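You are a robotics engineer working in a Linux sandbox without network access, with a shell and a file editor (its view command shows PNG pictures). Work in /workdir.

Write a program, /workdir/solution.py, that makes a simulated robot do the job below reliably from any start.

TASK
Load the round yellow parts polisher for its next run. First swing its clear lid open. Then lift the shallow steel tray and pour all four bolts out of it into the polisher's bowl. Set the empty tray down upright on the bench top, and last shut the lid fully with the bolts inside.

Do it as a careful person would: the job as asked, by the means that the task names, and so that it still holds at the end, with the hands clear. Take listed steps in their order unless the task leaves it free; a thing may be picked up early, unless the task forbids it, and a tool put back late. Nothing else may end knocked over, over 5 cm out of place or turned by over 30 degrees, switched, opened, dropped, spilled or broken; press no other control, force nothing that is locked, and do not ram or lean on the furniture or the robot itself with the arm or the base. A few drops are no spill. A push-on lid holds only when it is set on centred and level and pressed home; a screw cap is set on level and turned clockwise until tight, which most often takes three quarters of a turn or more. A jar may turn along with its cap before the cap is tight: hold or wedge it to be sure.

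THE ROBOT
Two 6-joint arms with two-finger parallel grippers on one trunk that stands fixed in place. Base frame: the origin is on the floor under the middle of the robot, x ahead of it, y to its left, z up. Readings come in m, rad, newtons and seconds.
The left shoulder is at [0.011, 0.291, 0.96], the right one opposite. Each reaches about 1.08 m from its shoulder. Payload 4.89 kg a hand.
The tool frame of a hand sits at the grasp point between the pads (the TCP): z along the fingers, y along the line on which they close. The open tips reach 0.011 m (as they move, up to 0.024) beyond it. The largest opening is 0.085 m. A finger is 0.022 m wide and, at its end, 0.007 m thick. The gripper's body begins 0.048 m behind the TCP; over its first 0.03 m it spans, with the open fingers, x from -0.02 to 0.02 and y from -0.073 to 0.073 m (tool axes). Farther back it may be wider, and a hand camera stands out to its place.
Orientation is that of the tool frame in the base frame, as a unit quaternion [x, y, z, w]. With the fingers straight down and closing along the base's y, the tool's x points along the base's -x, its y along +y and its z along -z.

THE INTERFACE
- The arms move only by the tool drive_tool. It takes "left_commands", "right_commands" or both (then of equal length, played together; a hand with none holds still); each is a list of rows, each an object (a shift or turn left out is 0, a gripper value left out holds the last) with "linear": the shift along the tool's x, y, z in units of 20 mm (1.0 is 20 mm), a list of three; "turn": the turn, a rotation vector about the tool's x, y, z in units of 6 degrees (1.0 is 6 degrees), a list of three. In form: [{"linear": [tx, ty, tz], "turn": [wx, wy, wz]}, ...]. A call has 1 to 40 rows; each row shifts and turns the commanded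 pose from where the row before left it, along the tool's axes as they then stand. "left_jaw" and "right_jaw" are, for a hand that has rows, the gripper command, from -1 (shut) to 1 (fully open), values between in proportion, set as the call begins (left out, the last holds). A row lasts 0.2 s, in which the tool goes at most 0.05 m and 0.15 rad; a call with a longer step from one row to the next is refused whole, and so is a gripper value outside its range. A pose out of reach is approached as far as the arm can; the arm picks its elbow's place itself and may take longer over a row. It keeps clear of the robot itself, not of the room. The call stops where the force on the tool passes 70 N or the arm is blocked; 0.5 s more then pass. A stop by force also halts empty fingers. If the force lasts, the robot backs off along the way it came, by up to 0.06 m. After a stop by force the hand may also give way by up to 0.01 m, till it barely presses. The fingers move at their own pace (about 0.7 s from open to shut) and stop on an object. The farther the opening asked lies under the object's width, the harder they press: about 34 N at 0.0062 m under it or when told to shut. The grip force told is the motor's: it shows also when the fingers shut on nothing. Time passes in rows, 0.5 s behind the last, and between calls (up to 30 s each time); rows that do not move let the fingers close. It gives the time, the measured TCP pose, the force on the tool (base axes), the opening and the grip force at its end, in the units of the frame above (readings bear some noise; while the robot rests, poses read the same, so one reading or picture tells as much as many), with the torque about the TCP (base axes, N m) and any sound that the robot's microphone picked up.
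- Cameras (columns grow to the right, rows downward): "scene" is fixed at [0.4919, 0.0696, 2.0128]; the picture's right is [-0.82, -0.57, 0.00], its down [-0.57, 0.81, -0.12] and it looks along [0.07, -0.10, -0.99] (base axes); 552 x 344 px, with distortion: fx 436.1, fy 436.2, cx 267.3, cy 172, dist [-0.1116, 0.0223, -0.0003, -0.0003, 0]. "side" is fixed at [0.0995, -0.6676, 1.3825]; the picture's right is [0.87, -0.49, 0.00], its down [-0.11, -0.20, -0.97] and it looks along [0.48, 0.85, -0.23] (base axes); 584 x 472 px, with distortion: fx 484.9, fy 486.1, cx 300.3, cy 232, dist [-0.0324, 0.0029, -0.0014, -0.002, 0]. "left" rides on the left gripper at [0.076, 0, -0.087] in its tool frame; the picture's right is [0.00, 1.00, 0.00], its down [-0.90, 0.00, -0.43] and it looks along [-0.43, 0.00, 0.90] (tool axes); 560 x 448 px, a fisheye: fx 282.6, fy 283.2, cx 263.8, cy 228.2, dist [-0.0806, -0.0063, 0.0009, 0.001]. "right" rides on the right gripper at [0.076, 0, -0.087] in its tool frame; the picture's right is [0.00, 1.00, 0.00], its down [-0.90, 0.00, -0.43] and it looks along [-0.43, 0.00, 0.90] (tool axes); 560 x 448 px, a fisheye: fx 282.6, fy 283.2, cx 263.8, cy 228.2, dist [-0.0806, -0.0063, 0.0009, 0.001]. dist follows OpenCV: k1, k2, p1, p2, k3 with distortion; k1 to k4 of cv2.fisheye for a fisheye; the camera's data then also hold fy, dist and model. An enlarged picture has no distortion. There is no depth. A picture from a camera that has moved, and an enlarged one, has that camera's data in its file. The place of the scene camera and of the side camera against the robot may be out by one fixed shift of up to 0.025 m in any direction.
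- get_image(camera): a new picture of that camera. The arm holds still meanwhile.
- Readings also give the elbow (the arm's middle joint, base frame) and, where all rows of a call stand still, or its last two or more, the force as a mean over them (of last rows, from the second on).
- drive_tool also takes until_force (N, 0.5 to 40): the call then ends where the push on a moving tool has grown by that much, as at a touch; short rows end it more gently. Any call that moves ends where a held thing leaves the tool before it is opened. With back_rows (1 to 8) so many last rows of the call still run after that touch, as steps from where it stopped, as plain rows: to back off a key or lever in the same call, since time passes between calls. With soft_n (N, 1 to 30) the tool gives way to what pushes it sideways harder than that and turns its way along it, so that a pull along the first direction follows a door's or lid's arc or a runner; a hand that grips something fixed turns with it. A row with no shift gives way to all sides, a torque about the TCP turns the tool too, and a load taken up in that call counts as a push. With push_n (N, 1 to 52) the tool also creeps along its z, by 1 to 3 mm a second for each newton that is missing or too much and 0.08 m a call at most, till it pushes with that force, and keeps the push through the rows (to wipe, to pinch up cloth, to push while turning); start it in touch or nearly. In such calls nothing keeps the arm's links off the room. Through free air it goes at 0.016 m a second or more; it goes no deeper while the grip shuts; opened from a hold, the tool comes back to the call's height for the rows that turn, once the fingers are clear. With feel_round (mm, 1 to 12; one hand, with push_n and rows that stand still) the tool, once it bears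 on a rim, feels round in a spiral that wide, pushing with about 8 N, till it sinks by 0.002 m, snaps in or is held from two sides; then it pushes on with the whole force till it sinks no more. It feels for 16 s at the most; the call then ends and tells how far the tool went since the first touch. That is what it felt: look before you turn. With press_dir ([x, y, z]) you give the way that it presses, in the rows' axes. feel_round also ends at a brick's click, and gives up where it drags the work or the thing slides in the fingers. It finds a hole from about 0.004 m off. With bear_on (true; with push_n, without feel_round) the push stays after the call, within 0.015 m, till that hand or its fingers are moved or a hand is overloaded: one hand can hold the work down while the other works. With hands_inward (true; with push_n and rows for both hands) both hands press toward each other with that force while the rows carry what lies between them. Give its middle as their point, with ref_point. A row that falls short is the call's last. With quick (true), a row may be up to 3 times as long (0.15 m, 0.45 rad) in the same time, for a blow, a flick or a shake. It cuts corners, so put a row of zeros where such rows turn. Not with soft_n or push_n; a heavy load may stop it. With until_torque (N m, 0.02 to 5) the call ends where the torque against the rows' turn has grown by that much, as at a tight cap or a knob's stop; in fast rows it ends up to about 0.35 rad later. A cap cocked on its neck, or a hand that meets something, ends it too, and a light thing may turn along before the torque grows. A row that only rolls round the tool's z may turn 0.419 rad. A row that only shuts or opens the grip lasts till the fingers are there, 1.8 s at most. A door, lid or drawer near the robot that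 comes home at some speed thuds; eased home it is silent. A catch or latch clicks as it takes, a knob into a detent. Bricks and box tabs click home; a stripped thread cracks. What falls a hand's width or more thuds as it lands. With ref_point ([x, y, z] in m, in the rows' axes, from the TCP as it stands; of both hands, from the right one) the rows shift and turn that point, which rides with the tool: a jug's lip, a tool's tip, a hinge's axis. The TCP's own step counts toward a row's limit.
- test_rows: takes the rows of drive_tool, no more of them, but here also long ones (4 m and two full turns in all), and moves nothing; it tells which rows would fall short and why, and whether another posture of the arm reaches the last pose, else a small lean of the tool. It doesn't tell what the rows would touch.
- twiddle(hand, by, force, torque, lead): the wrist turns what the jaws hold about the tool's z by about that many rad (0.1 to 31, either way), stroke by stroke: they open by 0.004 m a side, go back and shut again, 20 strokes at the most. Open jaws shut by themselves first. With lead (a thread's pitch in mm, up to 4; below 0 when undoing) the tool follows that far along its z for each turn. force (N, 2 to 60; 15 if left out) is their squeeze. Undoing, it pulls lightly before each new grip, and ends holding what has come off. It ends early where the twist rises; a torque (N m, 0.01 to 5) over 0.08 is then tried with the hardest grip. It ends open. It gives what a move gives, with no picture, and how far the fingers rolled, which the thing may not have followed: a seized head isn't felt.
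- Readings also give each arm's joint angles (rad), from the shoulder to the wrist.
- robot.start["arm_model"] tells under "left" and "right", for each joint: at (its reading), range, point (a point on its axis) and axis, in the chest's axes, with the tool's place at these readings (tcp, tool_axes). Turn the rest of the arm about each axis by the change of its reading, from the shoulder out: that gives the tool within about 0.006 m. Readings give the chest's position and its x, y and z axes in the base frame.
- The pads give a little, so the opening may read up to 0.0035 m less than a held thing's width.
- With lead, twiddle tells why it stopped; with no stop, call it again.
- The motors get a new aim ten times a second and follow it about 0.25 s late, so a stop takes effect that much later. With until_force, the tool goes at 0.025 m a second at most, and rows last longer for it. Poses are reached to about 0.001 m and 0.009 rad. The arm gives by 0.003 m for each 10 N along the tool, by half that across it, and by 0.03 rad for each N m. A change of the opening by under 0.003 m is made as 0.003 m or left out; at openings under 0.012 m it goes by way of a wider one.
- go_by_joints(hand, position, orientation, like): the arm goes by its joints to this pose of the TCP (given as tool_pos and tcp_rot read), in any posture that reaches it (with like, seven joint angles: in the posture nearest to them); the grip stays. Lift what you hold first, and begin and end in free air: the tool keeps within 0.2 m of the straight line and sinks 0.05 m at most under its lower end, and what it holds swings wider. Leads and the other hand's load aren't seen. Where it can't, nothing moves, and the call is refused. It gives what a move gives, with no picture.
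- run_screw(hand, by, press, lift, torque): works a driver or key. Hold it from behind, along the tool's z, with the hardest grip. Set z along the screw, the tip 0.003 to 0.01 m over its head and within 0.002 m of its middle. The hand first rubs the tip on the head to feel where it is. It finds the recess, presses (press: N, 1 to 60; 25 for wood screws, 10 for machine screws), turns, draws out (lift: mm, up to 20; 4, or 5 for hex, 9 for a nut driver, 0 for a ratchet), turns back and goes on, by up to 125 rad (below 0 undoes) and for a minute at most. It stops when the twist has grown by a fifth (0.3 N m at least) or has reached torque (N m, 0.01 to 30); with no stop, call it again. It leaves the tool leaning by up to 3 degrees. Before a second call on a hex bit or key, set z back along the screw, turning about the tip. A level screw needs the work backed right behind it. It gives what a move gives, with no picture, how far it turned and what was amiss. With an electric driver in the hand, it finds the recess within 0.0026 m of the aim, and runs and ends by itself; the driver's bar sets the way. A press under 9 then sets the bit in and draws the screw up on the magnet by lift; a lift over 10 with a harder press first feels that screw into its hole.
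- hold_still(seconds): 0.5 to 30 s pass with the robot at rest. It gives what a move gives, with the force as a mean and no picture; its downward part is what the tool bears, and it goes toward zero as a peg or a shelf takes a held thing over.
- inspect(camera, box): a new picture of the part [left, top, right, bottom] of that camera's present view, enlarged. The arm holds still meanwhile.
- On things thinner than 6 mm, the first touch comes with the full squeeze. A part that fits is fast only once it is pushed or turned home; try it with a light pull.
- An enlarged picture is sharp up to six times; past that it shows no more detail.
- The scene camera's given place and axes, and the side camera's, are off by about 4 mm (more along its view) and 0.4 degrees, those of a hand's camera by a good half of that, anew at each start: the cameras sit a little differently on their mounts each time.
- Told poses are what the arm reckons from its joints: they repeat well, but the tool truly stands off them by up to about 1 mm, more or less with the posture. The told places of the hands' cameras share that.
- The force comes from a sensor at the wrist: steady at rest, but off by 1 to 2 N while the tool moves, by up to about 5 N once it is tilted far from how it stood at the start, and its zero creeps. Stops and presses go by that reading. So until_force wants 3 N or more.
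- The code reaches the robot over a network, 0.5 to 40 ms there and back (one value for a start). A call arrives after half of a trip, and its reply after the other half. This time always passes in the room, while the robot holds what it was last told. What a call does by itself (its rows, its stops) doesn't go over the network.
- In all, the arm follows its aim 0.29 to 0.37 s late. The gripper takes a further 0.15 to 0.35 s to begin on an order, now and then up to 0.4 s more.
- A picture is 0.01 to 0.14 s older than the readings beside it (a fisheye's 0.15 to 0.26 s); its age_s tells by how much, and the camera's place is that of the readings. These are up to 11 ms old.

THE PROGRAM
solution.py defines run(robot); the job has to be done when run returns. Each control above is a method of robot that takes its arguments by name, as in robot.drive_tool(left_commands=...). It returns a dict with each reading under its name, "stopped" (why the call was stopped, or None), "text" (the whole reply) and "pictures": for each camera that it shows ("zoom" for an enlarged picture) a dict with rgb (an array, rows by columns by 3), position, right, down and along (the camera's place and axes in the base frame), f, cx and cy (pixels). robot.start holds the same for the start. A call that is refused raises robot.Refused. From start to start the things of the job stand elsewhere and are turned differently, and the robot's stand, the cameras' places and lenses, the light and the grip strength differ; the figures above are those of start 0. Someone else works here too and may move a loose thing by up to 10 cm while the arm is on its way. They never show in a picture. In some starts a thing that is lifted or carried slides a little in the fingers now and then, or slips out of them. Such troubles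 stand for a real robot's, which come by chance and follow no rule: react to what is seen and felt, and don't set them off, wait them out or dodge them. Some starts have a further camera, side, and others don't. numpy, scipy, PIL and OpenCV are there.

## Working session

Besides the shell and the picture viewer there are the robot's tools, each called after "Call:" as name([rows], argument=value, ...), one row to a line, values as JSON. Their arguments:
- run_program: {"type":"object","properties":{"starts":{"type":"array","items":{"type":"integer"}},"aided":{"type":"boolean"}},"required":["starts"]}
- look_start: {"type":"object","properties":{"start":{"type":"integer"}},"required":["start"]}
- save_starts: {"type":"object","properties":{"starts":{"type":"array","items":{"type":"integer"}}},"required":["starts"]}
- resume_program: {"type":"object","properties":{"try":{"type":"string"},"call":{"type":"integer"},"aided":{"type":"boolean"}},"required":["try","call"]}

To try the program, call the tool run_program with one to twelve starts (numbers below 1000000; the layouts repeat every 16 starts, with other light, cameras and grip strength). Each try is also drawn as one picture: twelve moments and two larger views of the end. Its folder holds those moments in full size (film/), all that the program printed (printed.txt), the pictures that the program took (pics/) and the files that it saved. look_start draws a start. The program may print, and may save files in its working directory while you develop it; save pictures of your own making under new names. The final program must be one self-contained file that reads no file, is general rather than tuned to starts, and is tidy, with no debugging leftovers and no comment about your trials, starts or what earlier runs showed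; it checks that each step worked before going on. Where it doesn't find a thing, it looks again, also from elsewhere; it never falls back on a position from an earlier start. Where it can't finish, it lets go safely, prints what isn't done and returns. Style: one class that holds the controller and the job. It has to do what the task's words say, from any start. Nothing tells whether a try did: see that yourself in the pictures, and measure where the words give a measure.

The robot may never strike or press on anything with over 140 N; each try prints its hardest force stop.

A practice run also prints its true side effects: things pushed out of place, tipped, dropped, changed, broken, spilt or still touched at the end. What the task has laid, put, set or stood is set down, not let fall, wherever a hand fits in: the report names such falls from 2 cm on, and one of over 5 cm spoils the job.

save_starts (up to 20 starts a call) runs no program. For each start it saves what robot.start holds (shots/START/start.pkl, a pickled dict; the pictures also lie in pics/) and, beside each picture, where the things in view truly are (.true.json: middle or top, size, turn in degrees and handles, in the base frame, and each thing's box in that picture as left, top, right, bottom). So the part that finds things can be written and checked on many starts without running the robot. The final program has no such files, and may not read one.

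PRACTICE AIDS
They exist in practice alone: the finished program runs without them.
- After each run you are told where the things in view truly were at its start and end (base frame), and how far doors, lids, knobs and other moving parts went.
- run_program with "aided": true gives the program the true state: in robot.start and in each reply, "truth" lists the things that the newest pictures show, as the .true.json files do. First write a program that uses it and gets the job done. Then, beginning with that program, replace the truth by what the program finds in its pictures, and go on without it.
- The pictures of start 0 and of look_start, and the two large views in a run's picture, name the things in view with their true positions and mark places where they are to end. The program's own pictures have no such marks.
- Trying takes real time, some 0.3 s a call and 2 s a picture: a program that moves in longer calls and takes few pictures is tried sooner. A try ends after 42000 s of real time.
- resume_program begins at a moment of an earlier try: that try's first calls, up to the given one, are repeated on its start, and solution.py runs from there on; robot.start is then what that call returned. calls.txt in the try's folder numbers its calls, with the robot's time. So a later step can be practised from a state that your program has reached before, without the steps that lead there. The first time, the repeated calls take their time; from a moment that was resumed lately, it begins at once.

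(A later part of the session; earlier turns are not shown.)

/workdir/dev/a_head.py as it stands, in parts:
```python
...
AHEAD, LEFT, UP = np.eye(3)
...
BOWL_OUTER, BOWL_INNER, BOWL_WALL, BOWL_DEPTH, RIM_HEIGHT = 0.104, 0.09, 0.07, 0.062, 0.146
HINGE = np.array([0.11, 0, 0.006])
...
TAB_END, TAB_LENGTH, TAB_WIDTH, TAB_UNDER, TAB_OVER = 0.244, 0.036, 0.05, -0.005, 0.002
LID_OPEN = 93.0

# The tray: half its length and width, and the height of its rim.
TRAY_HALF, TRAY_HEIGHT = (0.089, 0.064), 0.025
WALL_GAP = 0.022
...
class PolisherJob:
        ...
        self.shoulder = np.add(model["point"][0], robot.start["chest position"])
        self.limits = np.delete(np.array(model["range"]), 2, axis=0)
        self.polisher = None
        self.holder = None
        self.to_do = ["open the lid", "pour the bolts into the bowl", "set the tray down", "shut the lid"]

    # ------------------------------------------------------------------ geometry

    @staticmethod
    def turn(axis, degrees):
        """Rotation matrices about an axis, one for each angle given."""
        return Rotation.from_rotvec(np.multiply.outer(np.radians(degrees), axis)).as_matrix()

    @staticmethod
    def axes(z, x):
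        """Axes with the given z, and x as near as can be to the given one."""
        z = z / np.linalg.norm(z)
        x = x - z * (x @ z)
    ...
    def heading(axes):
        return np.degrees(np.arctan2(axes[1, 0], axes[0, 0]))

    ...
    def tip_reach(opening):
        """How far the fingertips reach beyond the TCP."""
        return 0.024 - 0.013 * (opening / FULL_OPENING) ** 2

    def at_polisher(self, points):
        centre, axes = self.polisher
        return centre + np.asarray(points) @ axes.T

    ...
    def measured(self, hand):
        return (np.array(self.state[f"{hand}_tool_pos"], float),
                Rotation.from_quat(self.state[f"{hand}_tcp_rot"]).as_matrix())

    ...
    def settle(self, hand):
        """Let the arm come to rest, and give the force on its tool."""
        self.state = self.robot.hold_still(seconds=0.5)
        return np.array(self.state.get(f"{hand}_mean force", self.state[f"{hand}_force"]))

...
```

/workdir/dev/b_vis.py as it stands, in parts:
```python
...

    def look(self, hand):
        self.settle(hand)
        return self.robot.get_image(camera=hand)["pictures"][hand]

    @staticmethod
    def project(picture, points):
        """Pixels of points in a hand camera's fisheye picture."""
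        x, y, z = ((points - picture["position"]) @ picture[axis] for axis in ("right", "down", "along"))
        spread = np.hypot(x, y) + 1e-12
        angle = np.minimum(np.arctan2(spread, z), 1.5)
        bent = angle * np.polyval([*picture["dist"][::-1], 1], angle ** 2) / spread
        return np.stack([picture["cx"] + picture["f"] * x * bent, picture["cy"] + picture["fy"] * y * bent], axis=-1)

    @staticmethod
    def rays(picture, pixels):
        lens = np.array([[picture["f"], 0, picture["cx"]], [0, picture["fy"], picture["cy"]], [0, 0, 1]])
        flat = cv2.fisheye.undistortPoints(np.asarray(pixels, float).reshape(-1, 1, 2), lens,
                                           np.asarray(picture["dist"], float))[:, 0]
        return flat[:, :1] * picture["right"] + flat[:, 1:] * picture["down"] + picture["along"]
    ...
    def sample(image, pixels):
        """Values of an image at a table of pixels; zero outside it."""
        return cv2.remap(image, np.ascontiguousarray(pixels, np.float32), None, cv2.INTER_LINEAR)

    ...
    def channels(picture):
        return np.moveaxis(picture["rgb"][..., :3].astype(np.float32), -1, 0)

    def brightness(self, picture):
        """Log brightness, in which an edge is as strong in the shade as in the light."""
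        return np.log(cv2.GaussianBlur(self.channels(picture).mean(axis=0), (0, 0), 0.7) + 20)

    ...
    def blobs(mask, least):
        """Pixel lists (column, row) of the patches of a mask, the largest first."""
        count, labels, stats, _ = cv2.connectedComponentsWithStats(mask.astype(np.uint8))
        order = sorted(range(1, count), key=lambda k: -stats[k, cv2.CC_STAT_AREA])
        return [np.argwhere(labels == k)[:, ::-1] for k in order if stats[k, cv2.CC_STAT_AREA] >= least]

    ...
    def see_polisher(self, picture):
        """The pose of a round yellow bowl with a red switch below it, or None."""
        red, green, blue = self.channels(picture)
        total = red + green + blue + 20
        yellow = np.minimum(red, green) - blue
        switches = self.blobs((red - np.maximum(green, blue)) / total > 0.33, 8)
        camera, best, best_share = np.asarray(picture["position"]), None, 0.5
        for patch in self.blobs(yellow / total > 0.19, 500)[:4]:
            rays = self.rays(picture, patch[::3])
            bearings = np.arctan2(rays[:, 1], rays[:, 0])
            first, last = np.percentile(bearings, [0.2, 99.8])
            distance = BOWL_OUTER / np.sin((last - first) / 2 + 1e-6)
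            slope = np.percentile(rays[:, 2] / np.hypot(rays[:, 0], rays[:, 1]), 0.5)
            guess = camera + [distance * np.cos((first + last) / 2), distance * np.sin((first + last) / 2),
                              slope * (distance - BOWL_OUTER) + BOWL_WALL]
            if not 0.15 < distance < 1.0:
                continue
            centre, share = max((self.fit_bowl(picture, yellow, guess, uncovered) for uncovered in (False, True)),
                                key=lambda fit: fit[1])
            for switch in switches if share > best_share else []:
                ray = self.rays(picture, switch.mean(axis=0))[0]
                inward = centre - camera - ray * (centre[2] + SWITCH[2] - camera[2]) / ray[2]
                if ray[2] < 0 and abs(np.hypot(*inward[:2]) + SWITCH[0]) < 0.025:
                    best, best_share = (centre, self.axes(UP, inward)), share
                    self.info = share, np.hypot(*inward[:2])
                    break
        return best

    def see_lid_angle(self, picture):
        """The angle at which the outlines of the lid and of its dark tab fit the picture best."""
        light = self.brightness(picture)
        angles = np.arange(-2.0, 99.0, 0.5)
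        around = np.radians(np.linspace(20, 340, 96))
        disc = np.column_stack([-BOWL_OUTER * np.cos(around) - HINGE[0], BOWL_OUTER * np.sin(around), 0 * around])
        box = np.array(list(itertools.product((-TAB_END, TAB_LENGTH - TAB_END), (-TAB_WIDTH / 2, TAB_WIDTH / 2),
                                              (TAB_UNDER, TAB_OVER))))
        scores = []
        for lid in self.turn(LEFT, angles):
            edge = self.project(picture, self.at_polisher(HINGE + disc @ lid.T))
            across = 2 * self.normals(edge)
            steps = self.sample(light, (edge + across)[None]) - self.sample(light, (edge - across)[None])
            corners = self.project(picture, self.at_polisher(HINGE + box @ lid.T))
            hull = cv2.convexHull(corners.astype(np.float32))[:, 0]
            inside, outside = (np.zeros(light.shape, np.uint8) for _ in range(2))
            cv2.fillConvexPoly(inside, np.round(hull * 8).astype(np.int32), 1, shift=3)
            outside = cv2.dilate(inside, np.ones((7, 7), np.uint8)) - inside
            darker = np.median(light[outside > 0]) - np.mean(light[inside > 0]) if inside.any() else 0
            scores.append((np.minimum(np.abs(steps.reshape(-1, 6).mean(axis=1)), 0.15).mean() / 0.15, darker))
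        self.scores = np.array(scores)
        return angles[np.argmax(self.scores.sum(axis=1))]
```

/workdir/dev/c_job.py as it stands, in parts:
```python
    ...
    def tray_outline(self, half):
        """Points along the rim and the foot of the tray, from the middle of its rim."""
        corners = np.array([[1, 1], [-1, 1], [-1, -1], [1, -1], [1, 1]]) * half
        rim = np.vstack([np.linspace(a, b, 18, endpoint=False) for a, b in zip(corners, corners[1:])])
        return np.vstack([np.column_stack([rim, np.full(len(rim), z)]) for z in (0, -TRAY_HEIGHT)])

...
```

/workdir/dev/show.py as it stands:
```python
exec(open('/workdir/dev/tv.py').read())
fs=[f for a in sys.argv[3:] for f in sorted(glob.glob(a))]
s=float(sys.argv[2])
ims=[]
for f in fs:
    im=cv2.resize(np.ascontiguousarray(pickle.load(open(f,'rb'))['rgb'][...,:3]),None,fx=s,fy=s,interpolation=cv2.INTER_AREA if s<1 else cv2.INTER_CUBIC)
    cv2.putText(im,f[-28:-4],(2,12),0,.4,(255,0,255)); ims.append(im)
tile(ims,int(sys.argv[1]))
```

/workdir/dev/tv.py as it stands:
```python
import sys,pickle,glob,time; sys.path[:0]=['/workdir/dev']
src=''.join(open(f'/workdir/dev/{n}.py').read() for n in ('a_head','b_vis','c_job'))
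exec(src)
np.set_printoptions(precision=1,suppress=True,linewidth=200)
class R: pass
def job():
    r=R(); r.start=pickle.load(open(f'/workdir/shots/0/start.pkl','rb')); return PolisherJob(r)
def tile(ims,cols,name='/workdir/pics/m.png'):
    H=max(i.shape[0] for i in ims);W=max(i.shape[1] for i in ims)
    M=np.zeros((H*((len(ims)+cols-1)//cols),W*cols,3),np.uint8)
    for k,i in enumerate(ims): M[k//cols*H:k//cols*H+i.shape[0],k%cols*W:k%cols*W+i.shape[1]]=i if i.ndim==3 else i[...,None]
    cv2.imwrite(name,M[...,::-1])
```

View /workdir/pics/m.png

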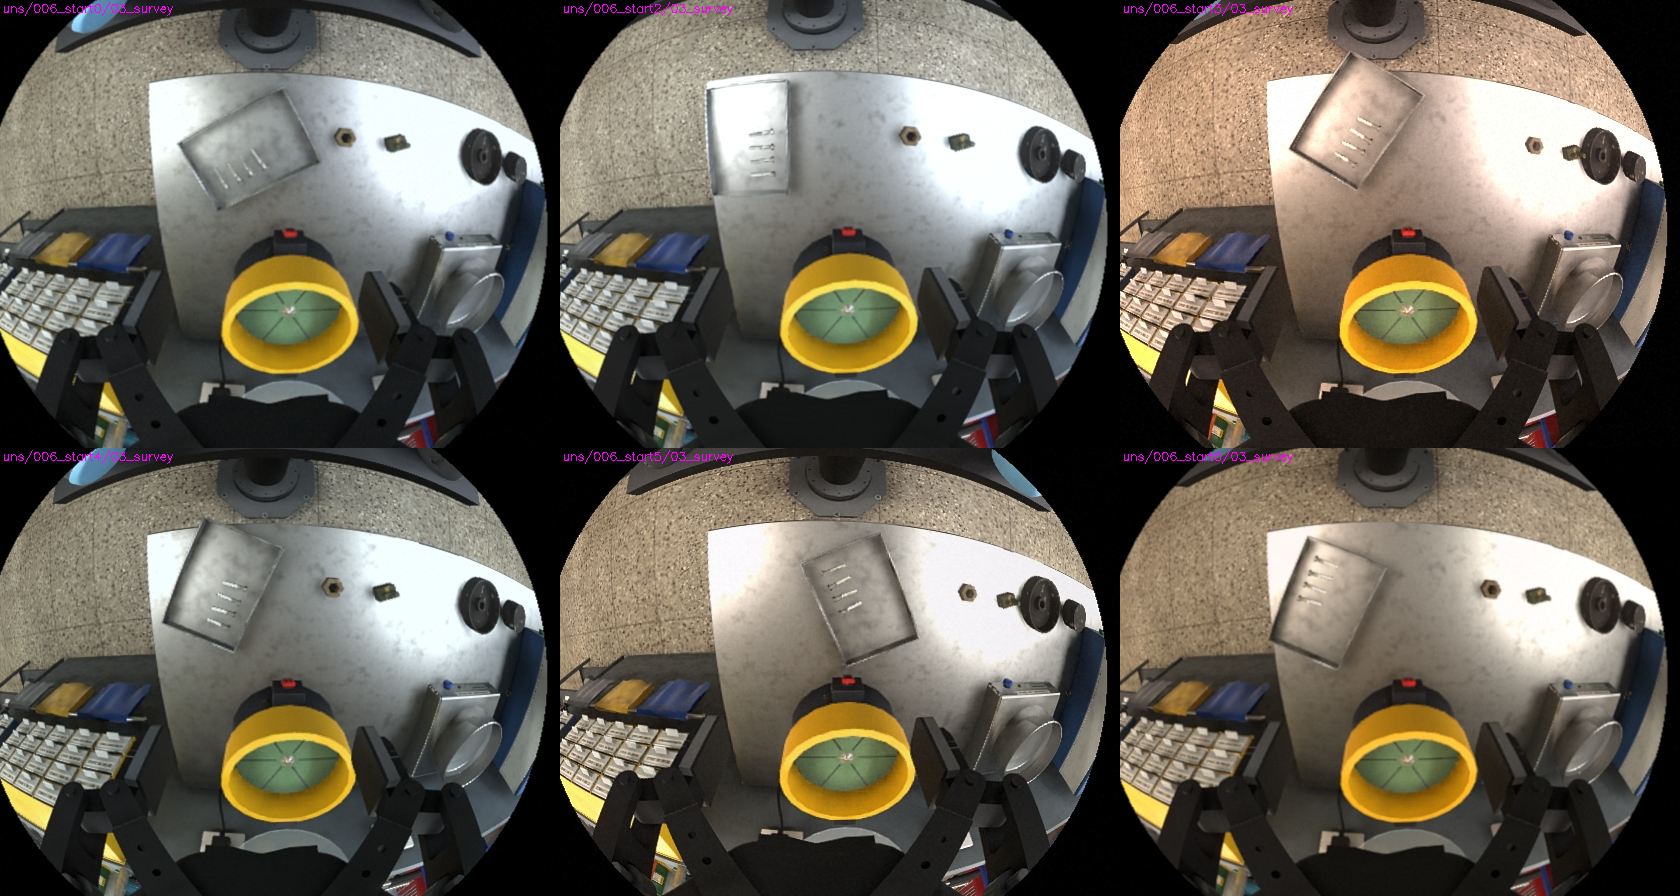

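```bash
cd /workdir/dev && python3 show.py 3 1 '/workdir/runs/006_start[05]/0[12]_front.pkl' '/workdir/runs/006_start[05]/14_bowl.pkl'
```

```text
(no output)
```

View /workdir/pics/m.png

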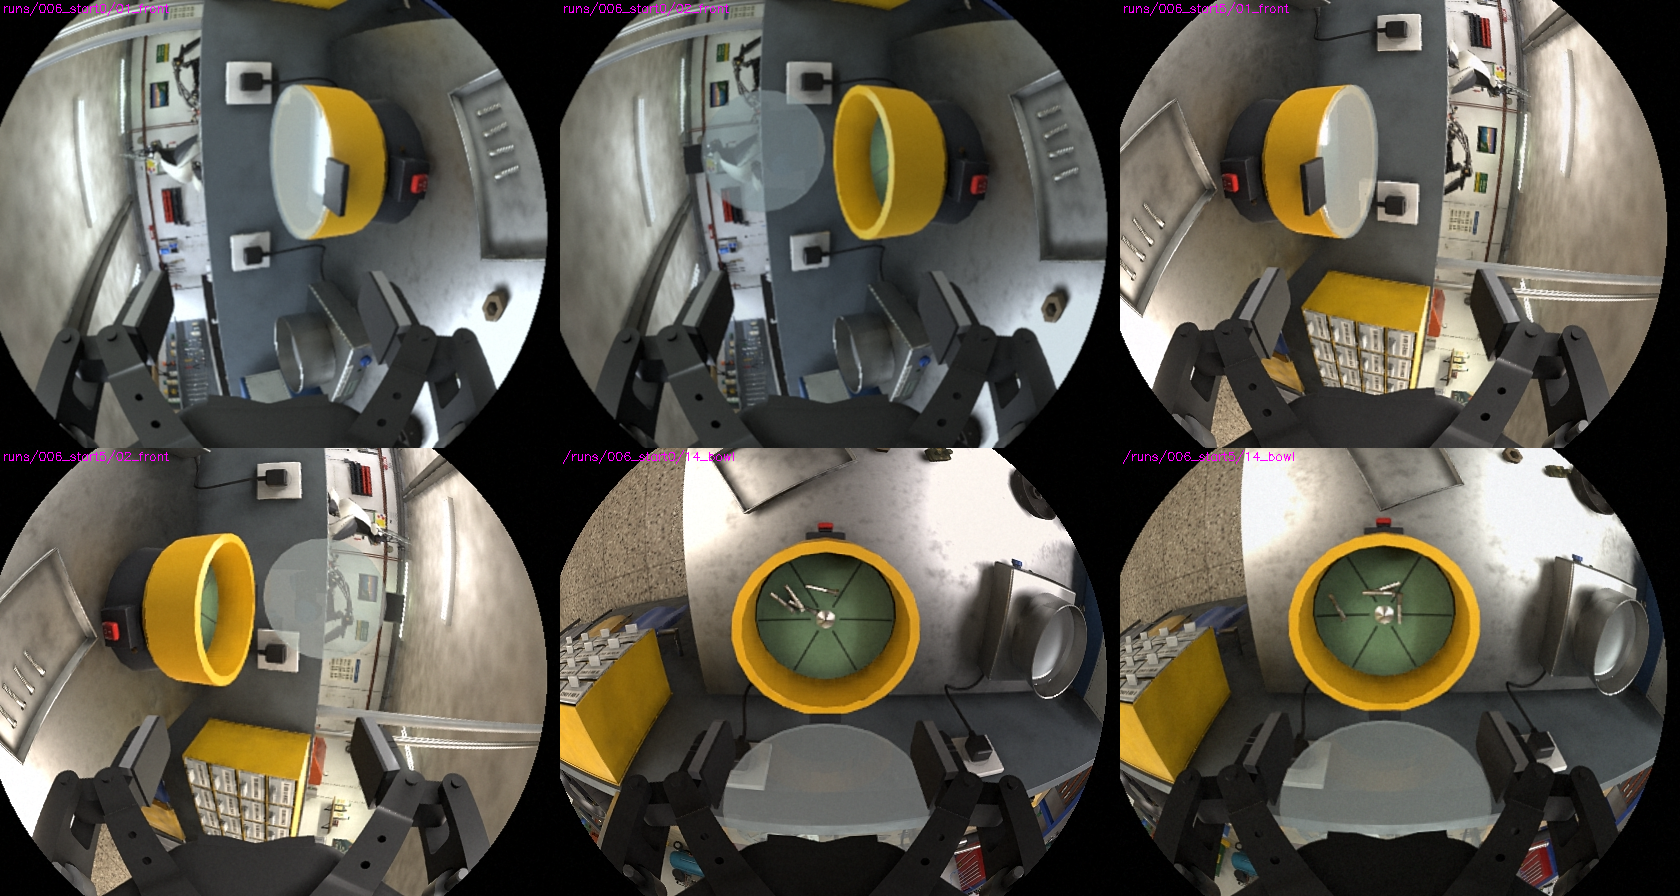

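```bash
cd /workdir/dev && python3 - <<'E'
s=open('b_vis.py').read()
a=s.index('    def see_lid_angle')
s=s[:a]+'''    def see_lid_angle(self, picture):
        """The angle at which the outlines of the lid and of its dark tab fit the picture best."""
        light, coloured = self.brightness(picture), self.yellow(picture)[1]
        around = np.radians(np.linspace(20, 340, 96))
        disc = np.column_stack([-LID_RADIUS * np.cos(around) - HINGE[0], LID_RADIUS * np.sin(around),
                                np.full(96, LID_UNDER)])
        box = np.array(list(itertools.product((-TAB_END, TAB_LENGTH - TAB_END), (-TAB_WIDTH / 2, TAB_WIDTH / 2),
                                              (TAB_UNDER, TAB_OVER))))

        def score(angle):
            lid = self.turn(LEFT, angle)
            edge = self.project(picture, self.at_polisher(HINGE + disc @ lid.T))
            across = 1.5 * self.normals(edge)
            steps = self.sample(light, (edge + across)[None]) - self.sample(light, (edge - across)[None])
            tab = self.hull(picture, self.at_polisher(HINGE + box @ lid.T))
            if not tab.any():
                return -1.0
            beside = (cv2.dilate(tab.astype(np.uint8), np.ones((7, 7))) > 0) & ~tab
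            return (np.tanh(np.abs(steps.reshape(-1, 6).mean(axis=1)) / 0.15).mean()
                    + np.median(light[beside]) - light[tab].mean() - coloured[tab].mean())

        angles = np.arange(-2.0, 99.0, 0.5)
        self.scores = np.array([score(a) for a in angles])
        return max(angles, key=score)

'''
s=s.replace('''    @staticmethod
    def normals(''','''    def yellow(self, picture):
        """How yellow each pixel is, and which pixels are clearly so."""
        red, green, blue = self.channels(picture)
        amount = np.minimum(red, green) - blue
        return amount, amount > 0.19 * (red + green + blue + 20)

    def hull(self, picture, points):
        """Mask of what a convex body with these corners covers."""
        mask = np.zeros(picture["rgb"].shape[:2], np.uint8)
        corners = cv2.convexHull(self.project(picture, points).astype(np.float32))
        return cv2.fillConvexPoly(mask, np.round(corners * 8).astype(np.int32), 1, shift=3) > 0

    @staticmethod
    def normals(''')
s=s.replace('''        total = red + green + blue + 20
        yellow = np.minimum(red, green) - blue
        switches = self.blobs((red - np.maximum(green, blue)) / total > 0.33, 8)''','''        yellow, coloured = self.yellow(picture)
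        switches = self.blobs(red - np.maximum(green, blue) > 0.33 * (red + green + blue + 20), 8)''').replace('self.blobs(yellow / total > 0.19, 500)','self.blobs(coloured, 500)')
open('b_vis.py','w').write(s)
h=open('a_head.py').read()
h=h.replace('LID_OPEN = 93.0','LID_RADIUS, LID_UNDER, LID_OPEN = 0.104, -0.004, 93.0')
open('a_head.py','w').write(h)
E
cat > t_lid.py <<'E'
exec(open('/workdir/dev/tv.py').read())
j=job(); P=[]
for f in sorted(glob.glob('/workdir/runs/006*/*front.pkl')):
    p=pickle.load(open(f,'rb')); P.append((p,j.see_polisher(p),p['known']['polisher lid']['now']))
for LID_RADIUS in (0.102,0.104,0.106):
  for LID_UNDER in (0,-0.003,-0.006):
    o=[]
    for p,r,t in P:
        j.polisher=r; a=j.see_lid_angle(p); S=j.scores; k=S.argmax(); far=np.abs(np.arange(len(S))-k)>20
        o.append((t,a-t,S[k],S[k]-S[far].max()))
    o=np.array(o); s=o[:,0]<5
    print(LID_RADIUS,LID_UNDER,*[f'| err {x[:,1].mean():.1f} [{x[:,1].min():.1f},{x[:,1].max():.1f}] sc {x[:,2].mean():.2f} marg {x[:,3].min():.2f}' for x in (o[s],o[~s])])
E
python3 t_lid.py
```

```text
0.102 0 | err -0.1 [-1.0,1.5] sc 0.94 marg 0.12 | err -4.4 [-7.0,-2.3] sc 1.39 marg 0.14
0.102 -0.003 | err -0.2 [-0.5,1.5] sc 0.97 marg 0.07 | err -3.5 [-6.0,-1.8] sc 1.40 marg 0.12
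0.102 -0.006 | err 11.0 [-0.5,17.0] sc 0.91 marg 0.02 | err -2.6 [-4.5,-1.3] sc 1.41 marg 0.18
0.104 0 | err -0.3 [-0.5,1.5] sc 0.98 marg 0.21 | err -2.2 [-3.1,-0.3] sc 1.42 marg 0.18
0.104 -0.003 | err -0.2 [-1.0,1.5] sc 1.03 marg 0.14 | err -1.5 [-2.8,-0.3] sc 1.41 marg 0.20
0.104 -0.006 | err -0.4 [-0.5,0.0] sc 0.99 marg 0.04 | err -0.6 [-1.5,0.4] sc 1.39 marg 0.24
0.106 0 | err -0.7 [-1.5,-0.5] sc 0.99 marg 0.23 | err -0.5 [-1.5,0.2] sc 1.36 marg 0.26
0.106 -0.003 | err -0.5 [-0.5,-0.5] sc 1.08 marg 0.21 | err 0.8 [-0.1,2.7] sc 1.31 marg 0.24
0.106 -0.006 | err -0.2 [-0.5,0.0] sc 1.04 marg 0.12 | err 2.2 [0.5,4.0] sc 1.24 marg 0.20
```

```bash
cd /workdir/dev && sed -i 's/self.channels(picture).mean(axis=0), (0, 0), 0.7/self.channels(picture).max(axis=0), (0, 0), 0.7/' b_vis.py && sed -i 's/(0.102,0.104,0.106)/(0.105,0.106)/; s/(0,-0.003,-0.006)/(-0.001,-0.002,-0.003,-0.004)/' t_lid.py && python3 t_lid.py
```

```text
0.105 -0.001 | err -0.2 [-0.5,0.0] sc 1.24 marg 0.46 | err -1.5 [-4.2,-0.1] sc 1.37 marg 0.25
0.105 -0.002 | err -0.4 [-0.5,0.0] sc 1.26 marg 0.47 | err -1.3 [-3.2,0.4] sc 1.36 marg 0.26
0.105 -0.003 | err -0.4 [-0.5,0.0] sc 1.26 marg 0.37 | err -1.0 [-3.2,0.5] sc 1.35 marg 0.28
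0.105 -0.004 | err 0.0 [0.0,0.0] sc 1.26 marg 0.33 | err -0.4 [-2.7,0.9] sc 1.33 marg 0.27
0.106 -0.001 | err -0.4 [-0.5,0.0] sc 1.26 marg 0.47 | err -0.4 [-2.7,0.7] sc 1.31 marg 0.26
0.106 -0.002 | err -0.4 [-0.5,0.0] sc 1.27 marg 0.45 | err 0.0 [-2.2,1.2] sc 1.29 marg 0.24
0.106 -0.003 | err 0.0 [0.0,0.0] sc 1.27 marg 0.38 | err 0.9 [-1.7,4.0] sc 1.27 marg 0.16
0.106 -0.004 | err -0.2 [-0.5,0.0] sc 1.28 marg 0.36 | err 1.5 [-0.7,5.2] sc 1.25 marg 0.12
```

```bash
cd /workdir/dev && sed -i 's/^LID_RADIUS, LID_UNDER, LID_OPEN = .*/LID_RADIUS, LID_UNDER, LID_OPEN = 0.105, -0.003, 93.0/' a_head.py && python3 show.py 4 0.8 '/workdir/runs/006_start2/0[4-9]*.pkl' '/workdir/runs/006_start2/1[012]*.pkl' '/workdir/runs/006_start5/0[67]*.pkl' '/workdir/runs/006_start5/10*.pkl'; grep -h -E "tray off|weight|touch" /workdir/runs/006_start[26]/log.txt
```

```text
72.2 weight 3.46
73.2 lifted tray off [ 0.001   0.     -0.0005] tilt 1 0.0
79.9 over tray off [ 0.0017  0.0007 -0.0015] tilt 1 0.0
96.2 tipped tray off [ 0.0038 -0.0001 -0.003 ] tilt 85 85.0
104.4 poured tray off [ 0.0031  0.0019 -0.0008] tilt 124 125.0
117.1 level tray off [ 0.0027  0.0007 -0.0125] tilt 2 0.0
123.4 back tray off [ 0.003   0.     -0.0135] tilt 2 0.0
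125.2 touch [0.0013 0.001  0.0107]
70.3 weight 3.4000000000000004
71.3 lifted tray off [ 0.001   0.001  -0.0005] tilt 1 0.0
79.4 over tray off [ 0.0007  0.0023 -0.0015] tilt 1 0.0
88.1 tipped tray off [ 0.0007  0.0005 -0.003 ] tilt 85 85.0
96.2 poured tray off [ 0.0009  0.0004 -0.0038] tilt 125 125.0
108.7 level tray off [ 0.0027  0.0013 -0.0075] tilt 1 0.0
115.0 back tray off [ 0.003  -0.001  -0.0125] tilt 2 0.0
116.9 touch [-0.     -0.0001  0.0109]
```

View /workdir/pics/m.png

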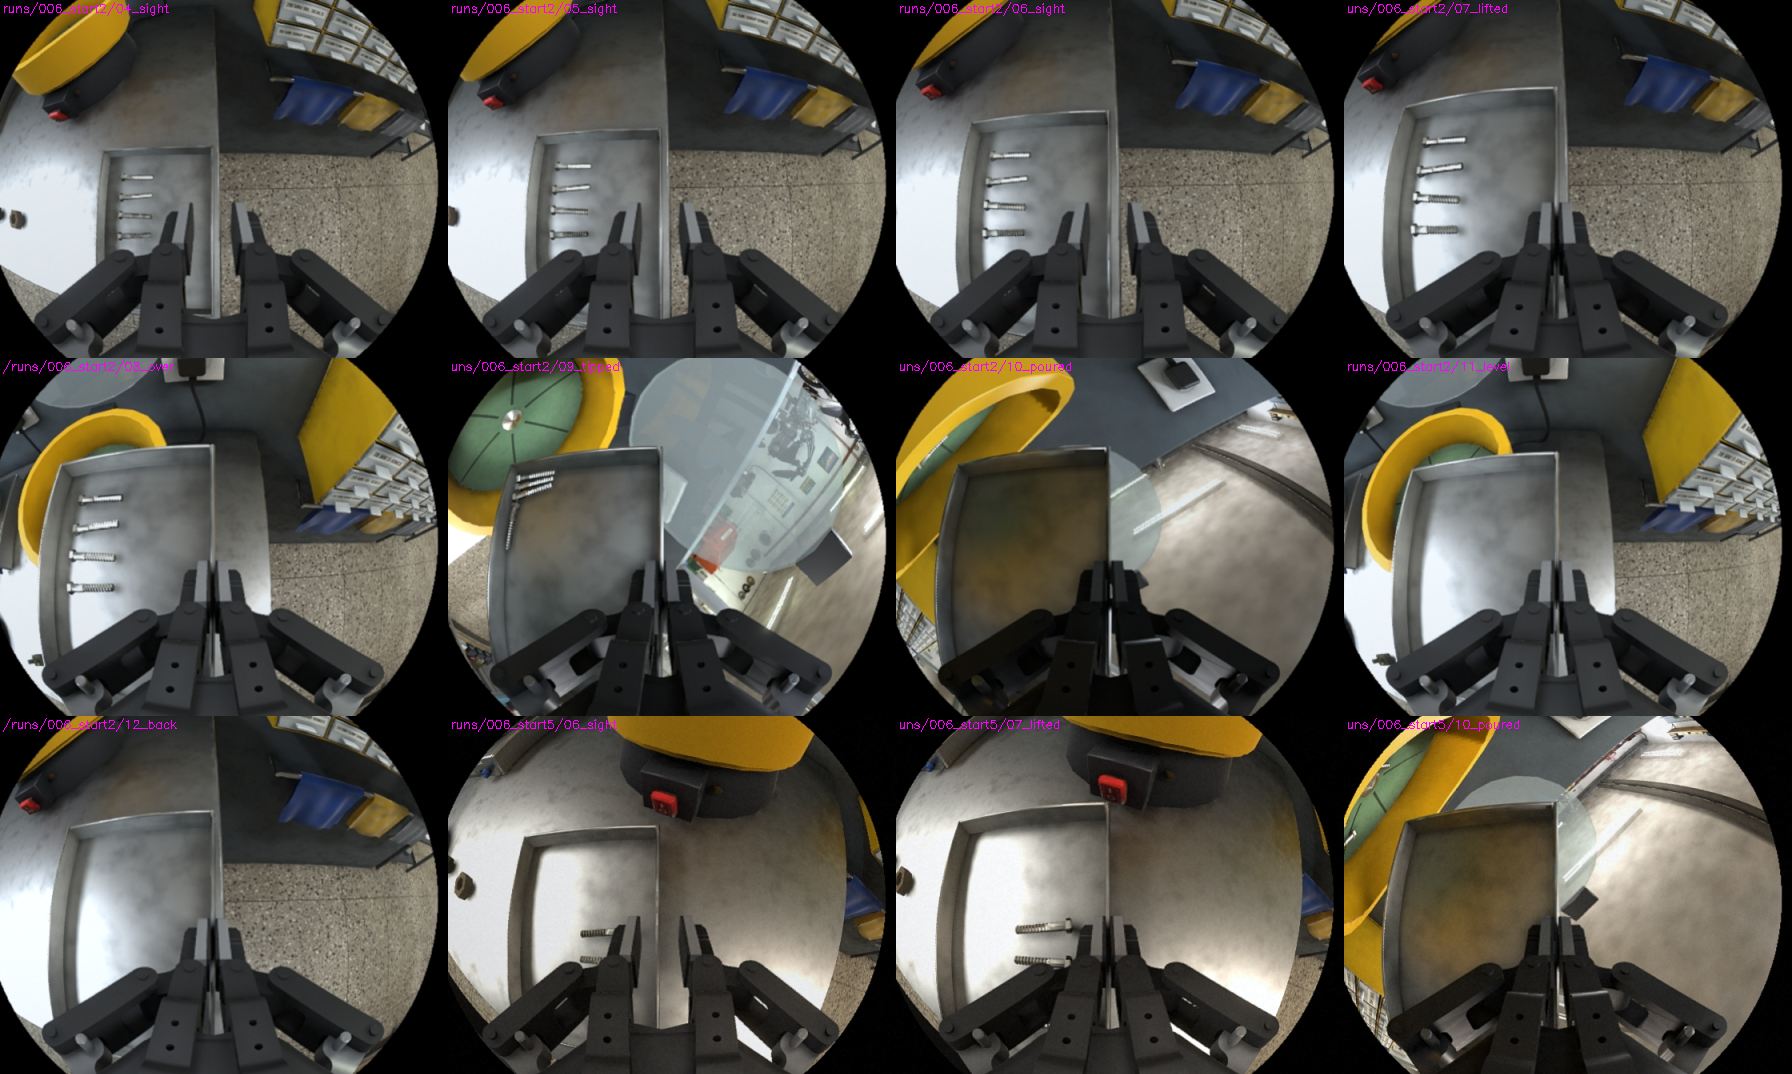

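```bash
cd /workdir/dev && python3 - <<'E'
s=open('b_vis.py').read()
a=s.index('    def look('); b=s.index('    @staticmethod\n    def project')
s=s[:a]+'''    def look(self, hand):
        """A picture from the hand at rest, with its log brightness and the pixels that the fingers leave clear."""
        self.settle(hand)
        picture = self.robot.get_image(camera=hand)["pictures"][hand]
        return self.prepare(picture, self.measured(hand), self.state[f"{hand}_opening"])

    def prepare(self, picture, tool, opening):
        picture["light"] = np.log(cv2.GaussianBlur(self.channels(picture).max(axis=0), (0, 0), 0.7) + 20)
        gap, tip = opening / 2, self.tip_reach(opening)
        finger = np.array([[x, y, z] for x in (-0.012, 0.014) for y, z in (
            (gap - 0.002, tip), (gap + 0.01, tip), (gap + 0.022, -0.02), (0.075, -0.045), (0.075, -0.06), (0, -0.05))])
        hidden = np.any([self.hull(picture, tool[0] + finger * [1, side, 1] @ tool[1].T) for side in (1, -1)], axis=0)
        rows, columns = np.indices(hidden.shape)
        in_lens = np.hypot(columns - picture["cx"], rows - picture["cy"]) < 0.97 * picture["f"]
        picture["clear"] = (in_lens & ~np.maximum.accumulate(hidden, axis=0)).astype(np.float32)
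        return picture

'''+s[b:]
a=s.index('    def brightness('); b=s.index('    def yellow(')
s=s[:a]+s[b:]
s=s.replace('self.brightness(picture)','picture["light"]')
s+='''    # ------------------------------------------------------------------ seeing the tray

    def from_above(self, picture, image, centre, reach, cell):
        """An image laid onto the level plane through centre; columns run along x and rows along y."""
        steps = cell * np.arange(-round(reach / cell), round(reach / cell) + 1)
        x, y = np.meshgrid(steps, steps)
        return self.sample(image, self.project(picture, centre + np.stack([x, y, 0 * x], axis=-1)))

    @staticmethod
    def line_strength(before, on, after):
        """From 0 to 1: how much three values across a line differ, as a step or as a ridge."""
        return np.tanh(np.hypot(after - before, 2 * on - before - after) / 0.25)

    def tray_guesses(self, picture, centre, reach, cell=0.002):
        """Poses round centre at which four straight lines make a rectangle of the tray's size, the best first."""
        layers = np.dstack([self.from_above(picture, picture[name], centre, reach, cell) for name in ("light", "clear")])
        middle, half, guesses = len(layers) // 2, np.round(np.divide(TRAY_HALF, cell)).astype(int), []
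        for yaw in range(0, 180, 3):
            turned = cv2.warpAffine(layers, cv2.getRotationMatrix2D((middle, middle), yaw, 1), layers.shape[:2])
            total = 1.0
            for view, along, across in ((turned, *half), (turned.transpose(1, 0, 2), *half[::-1])):
                light, clear = np.moveaxis(cv2.blur(view, (13, 1)), -1, 0)
                line = self.line_strength(np.roll(light, 1, axis=0), light, np.roll(light, -1, axis=0))
                line *= cv2.erode(clear, np.ones((3, 1))) > 0.999
                wall = cv2.blur(cv2.dilate(line, np.ones((3, 1))), (2 * along - 9, 1)) + 0.05
                total = (total * np.roll(wall, across, axis=0) * np.roll(wall, -across, axis=0)).T
            _, best, _, (column, row) = cv2.minMaxLoc(total)
            axes = self.turn(UP, yaw)
            guesses.append((best, centre + axes @ [cell * (column - middle), cell * (row - middle), 0], axes))
        return [guess[1:] for guess in sorted(guesses, key=lambda guess: -guess[0])]

    def wall_scores(self, picture, centres, frames, half):
        """For each pose and wall: how well its rim and its foot lie on lines, and what share of them is in view."""
        outward = np.array([AHEAD, LEFT, -AHEAD, -LEFT])
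        size = np.append(half, 0)
        rim = (outward[:, None] + np.linspace(-0.92, 0.92, 24)[:, None] * np.cross(UP, outward)[:, None]) * size
        camera = np.einsum("ni,nij->nj", picture["position"] - centres, frames)
        outside = (camera @ outward.T > np.abs(outward) @ size)[..., None, None]
        foot = rim + np.where(outside, 1, -1) * outward[:, None] * TRAY_WALL / 2 \\
            + np.where(outside, -TRAY_HEIGHT, TRAY_WALL - TRAY_HEIGHT) * UP
        lines = np.stack([np.broadcast_to(rim, foot.shape), foot], axis=2)
        pixels = self.project(picture, centres[:, None] + lines.reshape(len(centres), -1, 3) @ frames.transpose(0, 2, 1))
        across = 1.7 * self.normals(pixels.reshape(-1, 24, 2)).reshape(pixels.shape)
        values = [self.sample(picture["light"], pixels + k * across).reshape(-1, 4, 12, 4).mean(axis=-1) for k in (-1, 0, 1)]
        clear = (self.sample(picture["clear"], pixels) > 0.999).reshape(-1, 4, 12, 4).all(axis=-1)
        return (self.line_strength(*values) * clear).sum(axis=-1) / (clear.sum(axis=-1) + 0.1), clear.mean(axis=-1)

    def fit_tray(self, picture, pose, half, shift, swing):
        """Refine a pose by so many metres along and degrees about its axes. Also gives the weakest wall's score."""
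        def poses(steps):
            return pose[0] + steps[:, :3] @ pose[1].T, pose[1] @ Rotation.from_rotvec(np.radians(steps[:, 3:])).as_matrix()

        chance, mean, spread = np.random.default_rng(0), np.zeros(6), np.diag(np.square([*shift, *swing]))
        for count in (1500, 600, 400, 300, 300, 300):
            steps = chance.multivariate_normal(mean, spread, count)
            scores, shares = self.wall_scores(picture, *poses(steps), half)
            best = steps[np.argsort(-(scores * shares).sum(axis=1) / (shares.sum(axis=1) + 0.2))[:25]]
            mean, spread = best.mean(axis=0), 1.3 * np.cov(best.T)
        centres, frames = poses(best[:1])
        scores, shares = self.wall_scores(picture, centres, frames, half)
        self.info = scores[0].round(2), shares[0].round(1)
        return (centres[0], frames[0]), scores[shares > 0.3].min() if np.sum(shares > 0.3) >= 3 else 0.0

    def see_tray(self, picture):
        """The tray's pose on the bench, or None."""
        centre = self.at_polisher([-0.2, 0, TRAY_HEIGHT - RIM_HEIGHT])
        fits = [self.fit_tray(picture, guess, TRAY_HALF, (0.004, 0.004, 0.002), (0, 0, 1.5))
                for guess in self.tray_guesses(picture, centre, 0.38)[:4]]
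        self.fits = fits
        pose, score = max(fits, key=lambda fit: fit[1])
        return pose if score > WALL_SEEN else None

'''
open('b_vis.py','w').write(s)
h=open('a_head.py').read()
h=h.replace('TRAY_HALF, TRAY_HEIGHT = (0.089, 0.064), 0.025','TRAY_HALF, TRAY_HEIGHT, TRAY_WALL = (0.0885, 0.0635), 0.025, 0.003\nWALL_SEEN = 0.3')
open('a_head.py','w').write(h)
t=open('tv.py').read()
t+='''
def load(j,f):
    p=pickle.load(open(f,'rb'))
    if 'clear' not in p:
        Cm=np.column_stack([p['right'],p['down'],p['along']]); Ct=np.column_stack([[0,1,0],[-.9,0,-.436],[-.436,0,.9]])
        A=Cm@Ct.T; j.prepare(p,(p['position']-A@[.076,0,-.087],A),p['opening'] or .085)
    j.polisher=np.array(p['known']['polisher lid']['pivot'])-HINGE,np.eye(3)
    return p
def draw_tray(j,p,pose,half,im=None):
    im=np.ascontiguousarray(p['rgb'][...,:3]).copy() if im is None else im
    for u in j.project(p,pose[0]+j.tray_outline(half)[:72:2]@pose[1].T): cv2.circle(im,tuple(np.round(u).astype(int)),1,(255,0,0),-1)
    return im
'''
open('tv.py','w').write(t)
E
cat > t_tray.py <<'E'
exec(open('/workdir/dev/tv.py').read())
j=job(); ims=[]
for f in [f for a in sys.argv[1:] for f in sorted(glob.glob(a))]:
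    p=load(j,f); T=p['known']['steel parts tray']; t0=time.time(); r=j.see_tray(p)
    if r is None: print(f[-28:],'NONE',[round(float(x[1]),2) for x in j.fits]); r=j.fits[0][0]
    print(f[-28:],(r[0]-[*T['centre'][:2],.925])*1000,round((j.heading(r[1])-T['yaw']+90)%180-90,1),[round(float(x[1]),2) for x in j.fits],round(time.time()-t0,1))
    im=draw_tray(j,p,r,TRAY_HALF); im[...,2][p['clear']<.5]=160; ims.append(im)
tile(ims[:3],3)
E
python3 t_tray.py '/workdir/runs/00[56]*/*survey.pkl'
```

```text
Traceback (most recent call last):
  File "/workdir/dev/t_tray.py", line 4, in <module>
    p=load(j,f); T=p['known']['steel parts tray']; t0=time.time(); r=j.see_tray(p)
  File "<string>", line 18, in load
KeyError: 'opening'
```

View /workdir/pics/m.png

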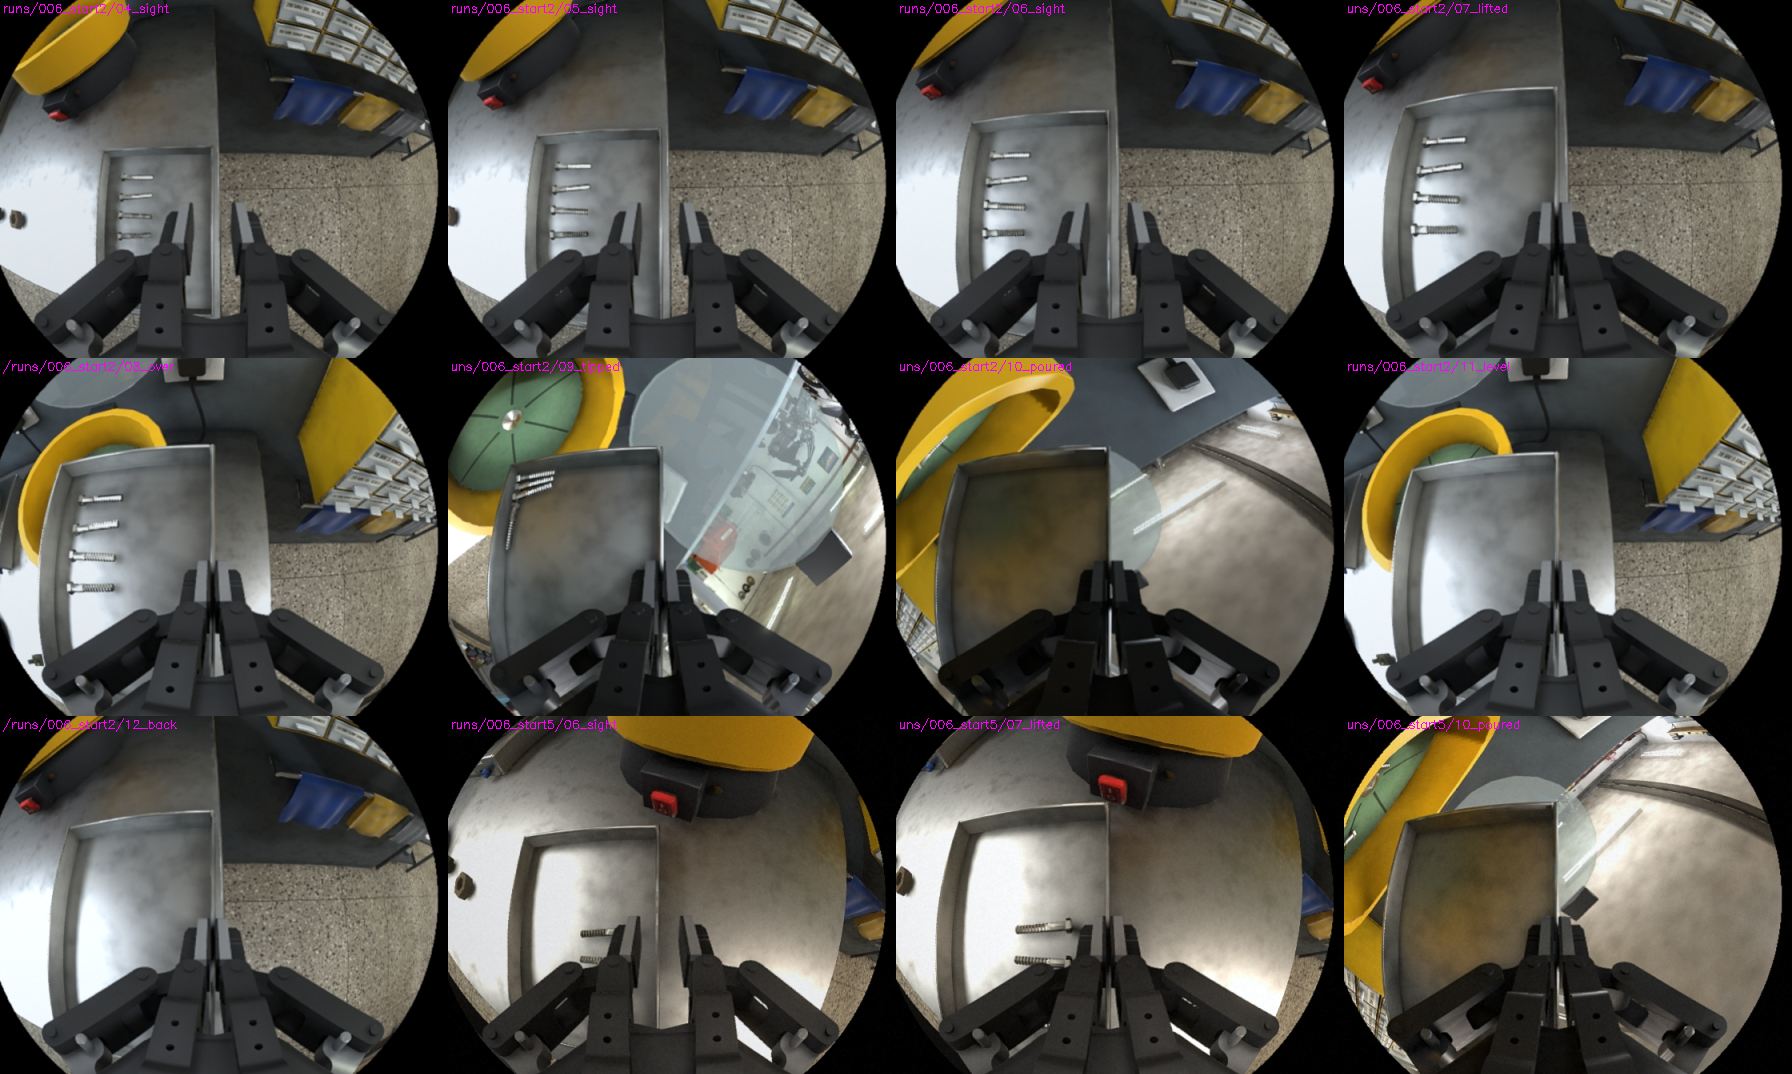

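```bash
cd /workdir/dev && sed -i "s/p\['opening'\] or .085/p.get('opening') or (.085 if 'survey' in f or 'front' in f or 'bowl' in f else .022 if 'sight' in f else .003)/" tv.py && python3 t_tray.py '/workdir/runs/006*/*survey.pkl'
```

```text
uns/006_start0/03_survey.pkl [-1.2 -0.1  0.3] 0.2 [0.5, 0.5, 0.5, 0.5] 0.8
uns/006_start0/13_survey.pkl [ 2.4 -2.  -3.3] 0.7 [0.62, 0.62, 0.62, 0.23] 0.9
uns/006_start2/03_survey.pkl [-1.1 -2.3 -4.6] 0.8 [0.45, 0.19, 0.45, 0.11] 0.8
uns/006_start2/13_survey.pkl [-1.3 -2.8 -2.5] -0.4 [0.65, 0.66, 0.64, 0.66] 0.7
uns/006_start3/03_survey.pkl [-1.8 -1.   2.3] 0.4 [0.66, 0.66, 0.66, 0.63] 0.8
uns/006_start3/13_survey.pkl [-2.4 -1.  -3.2] 0.9 [0.61, 0.61, 0.61, 0.49] 0.7
uns/006_start4/03_survey.pkl [3.3 0.3 2. ] -0.2 [0.55, 0.55, 0.55, 0.55] 0.7
uns/006_start4/13_survey.pkl [ 1.6  2.3 -4.8] -0.1 [0.49, 0.49, 0.49, 0.49] 0.7
uns/006_start5/03_survey.pkl [-2.6 -2.1  3.1] -1.3 [0.44, 0.44, 0.44, 0.46] 0.7
uns/006_start5/13_survey.pkl [-5.1  0.3  0.9] 1.2 [0.4, 0.4, 0.4, 0.4] 0.8
uns/006_start6/03_survey.pkl [ 2.8  1.7 -0.9] -0.3 [0.65, 0.65, 0.65, 0.65] 0.7
uns/006_start6/13_survey.pkl [ 4.9  1.7 -6.6] 0.1 [0.67, 0.66, 0.67, 0.67] 0.8
```

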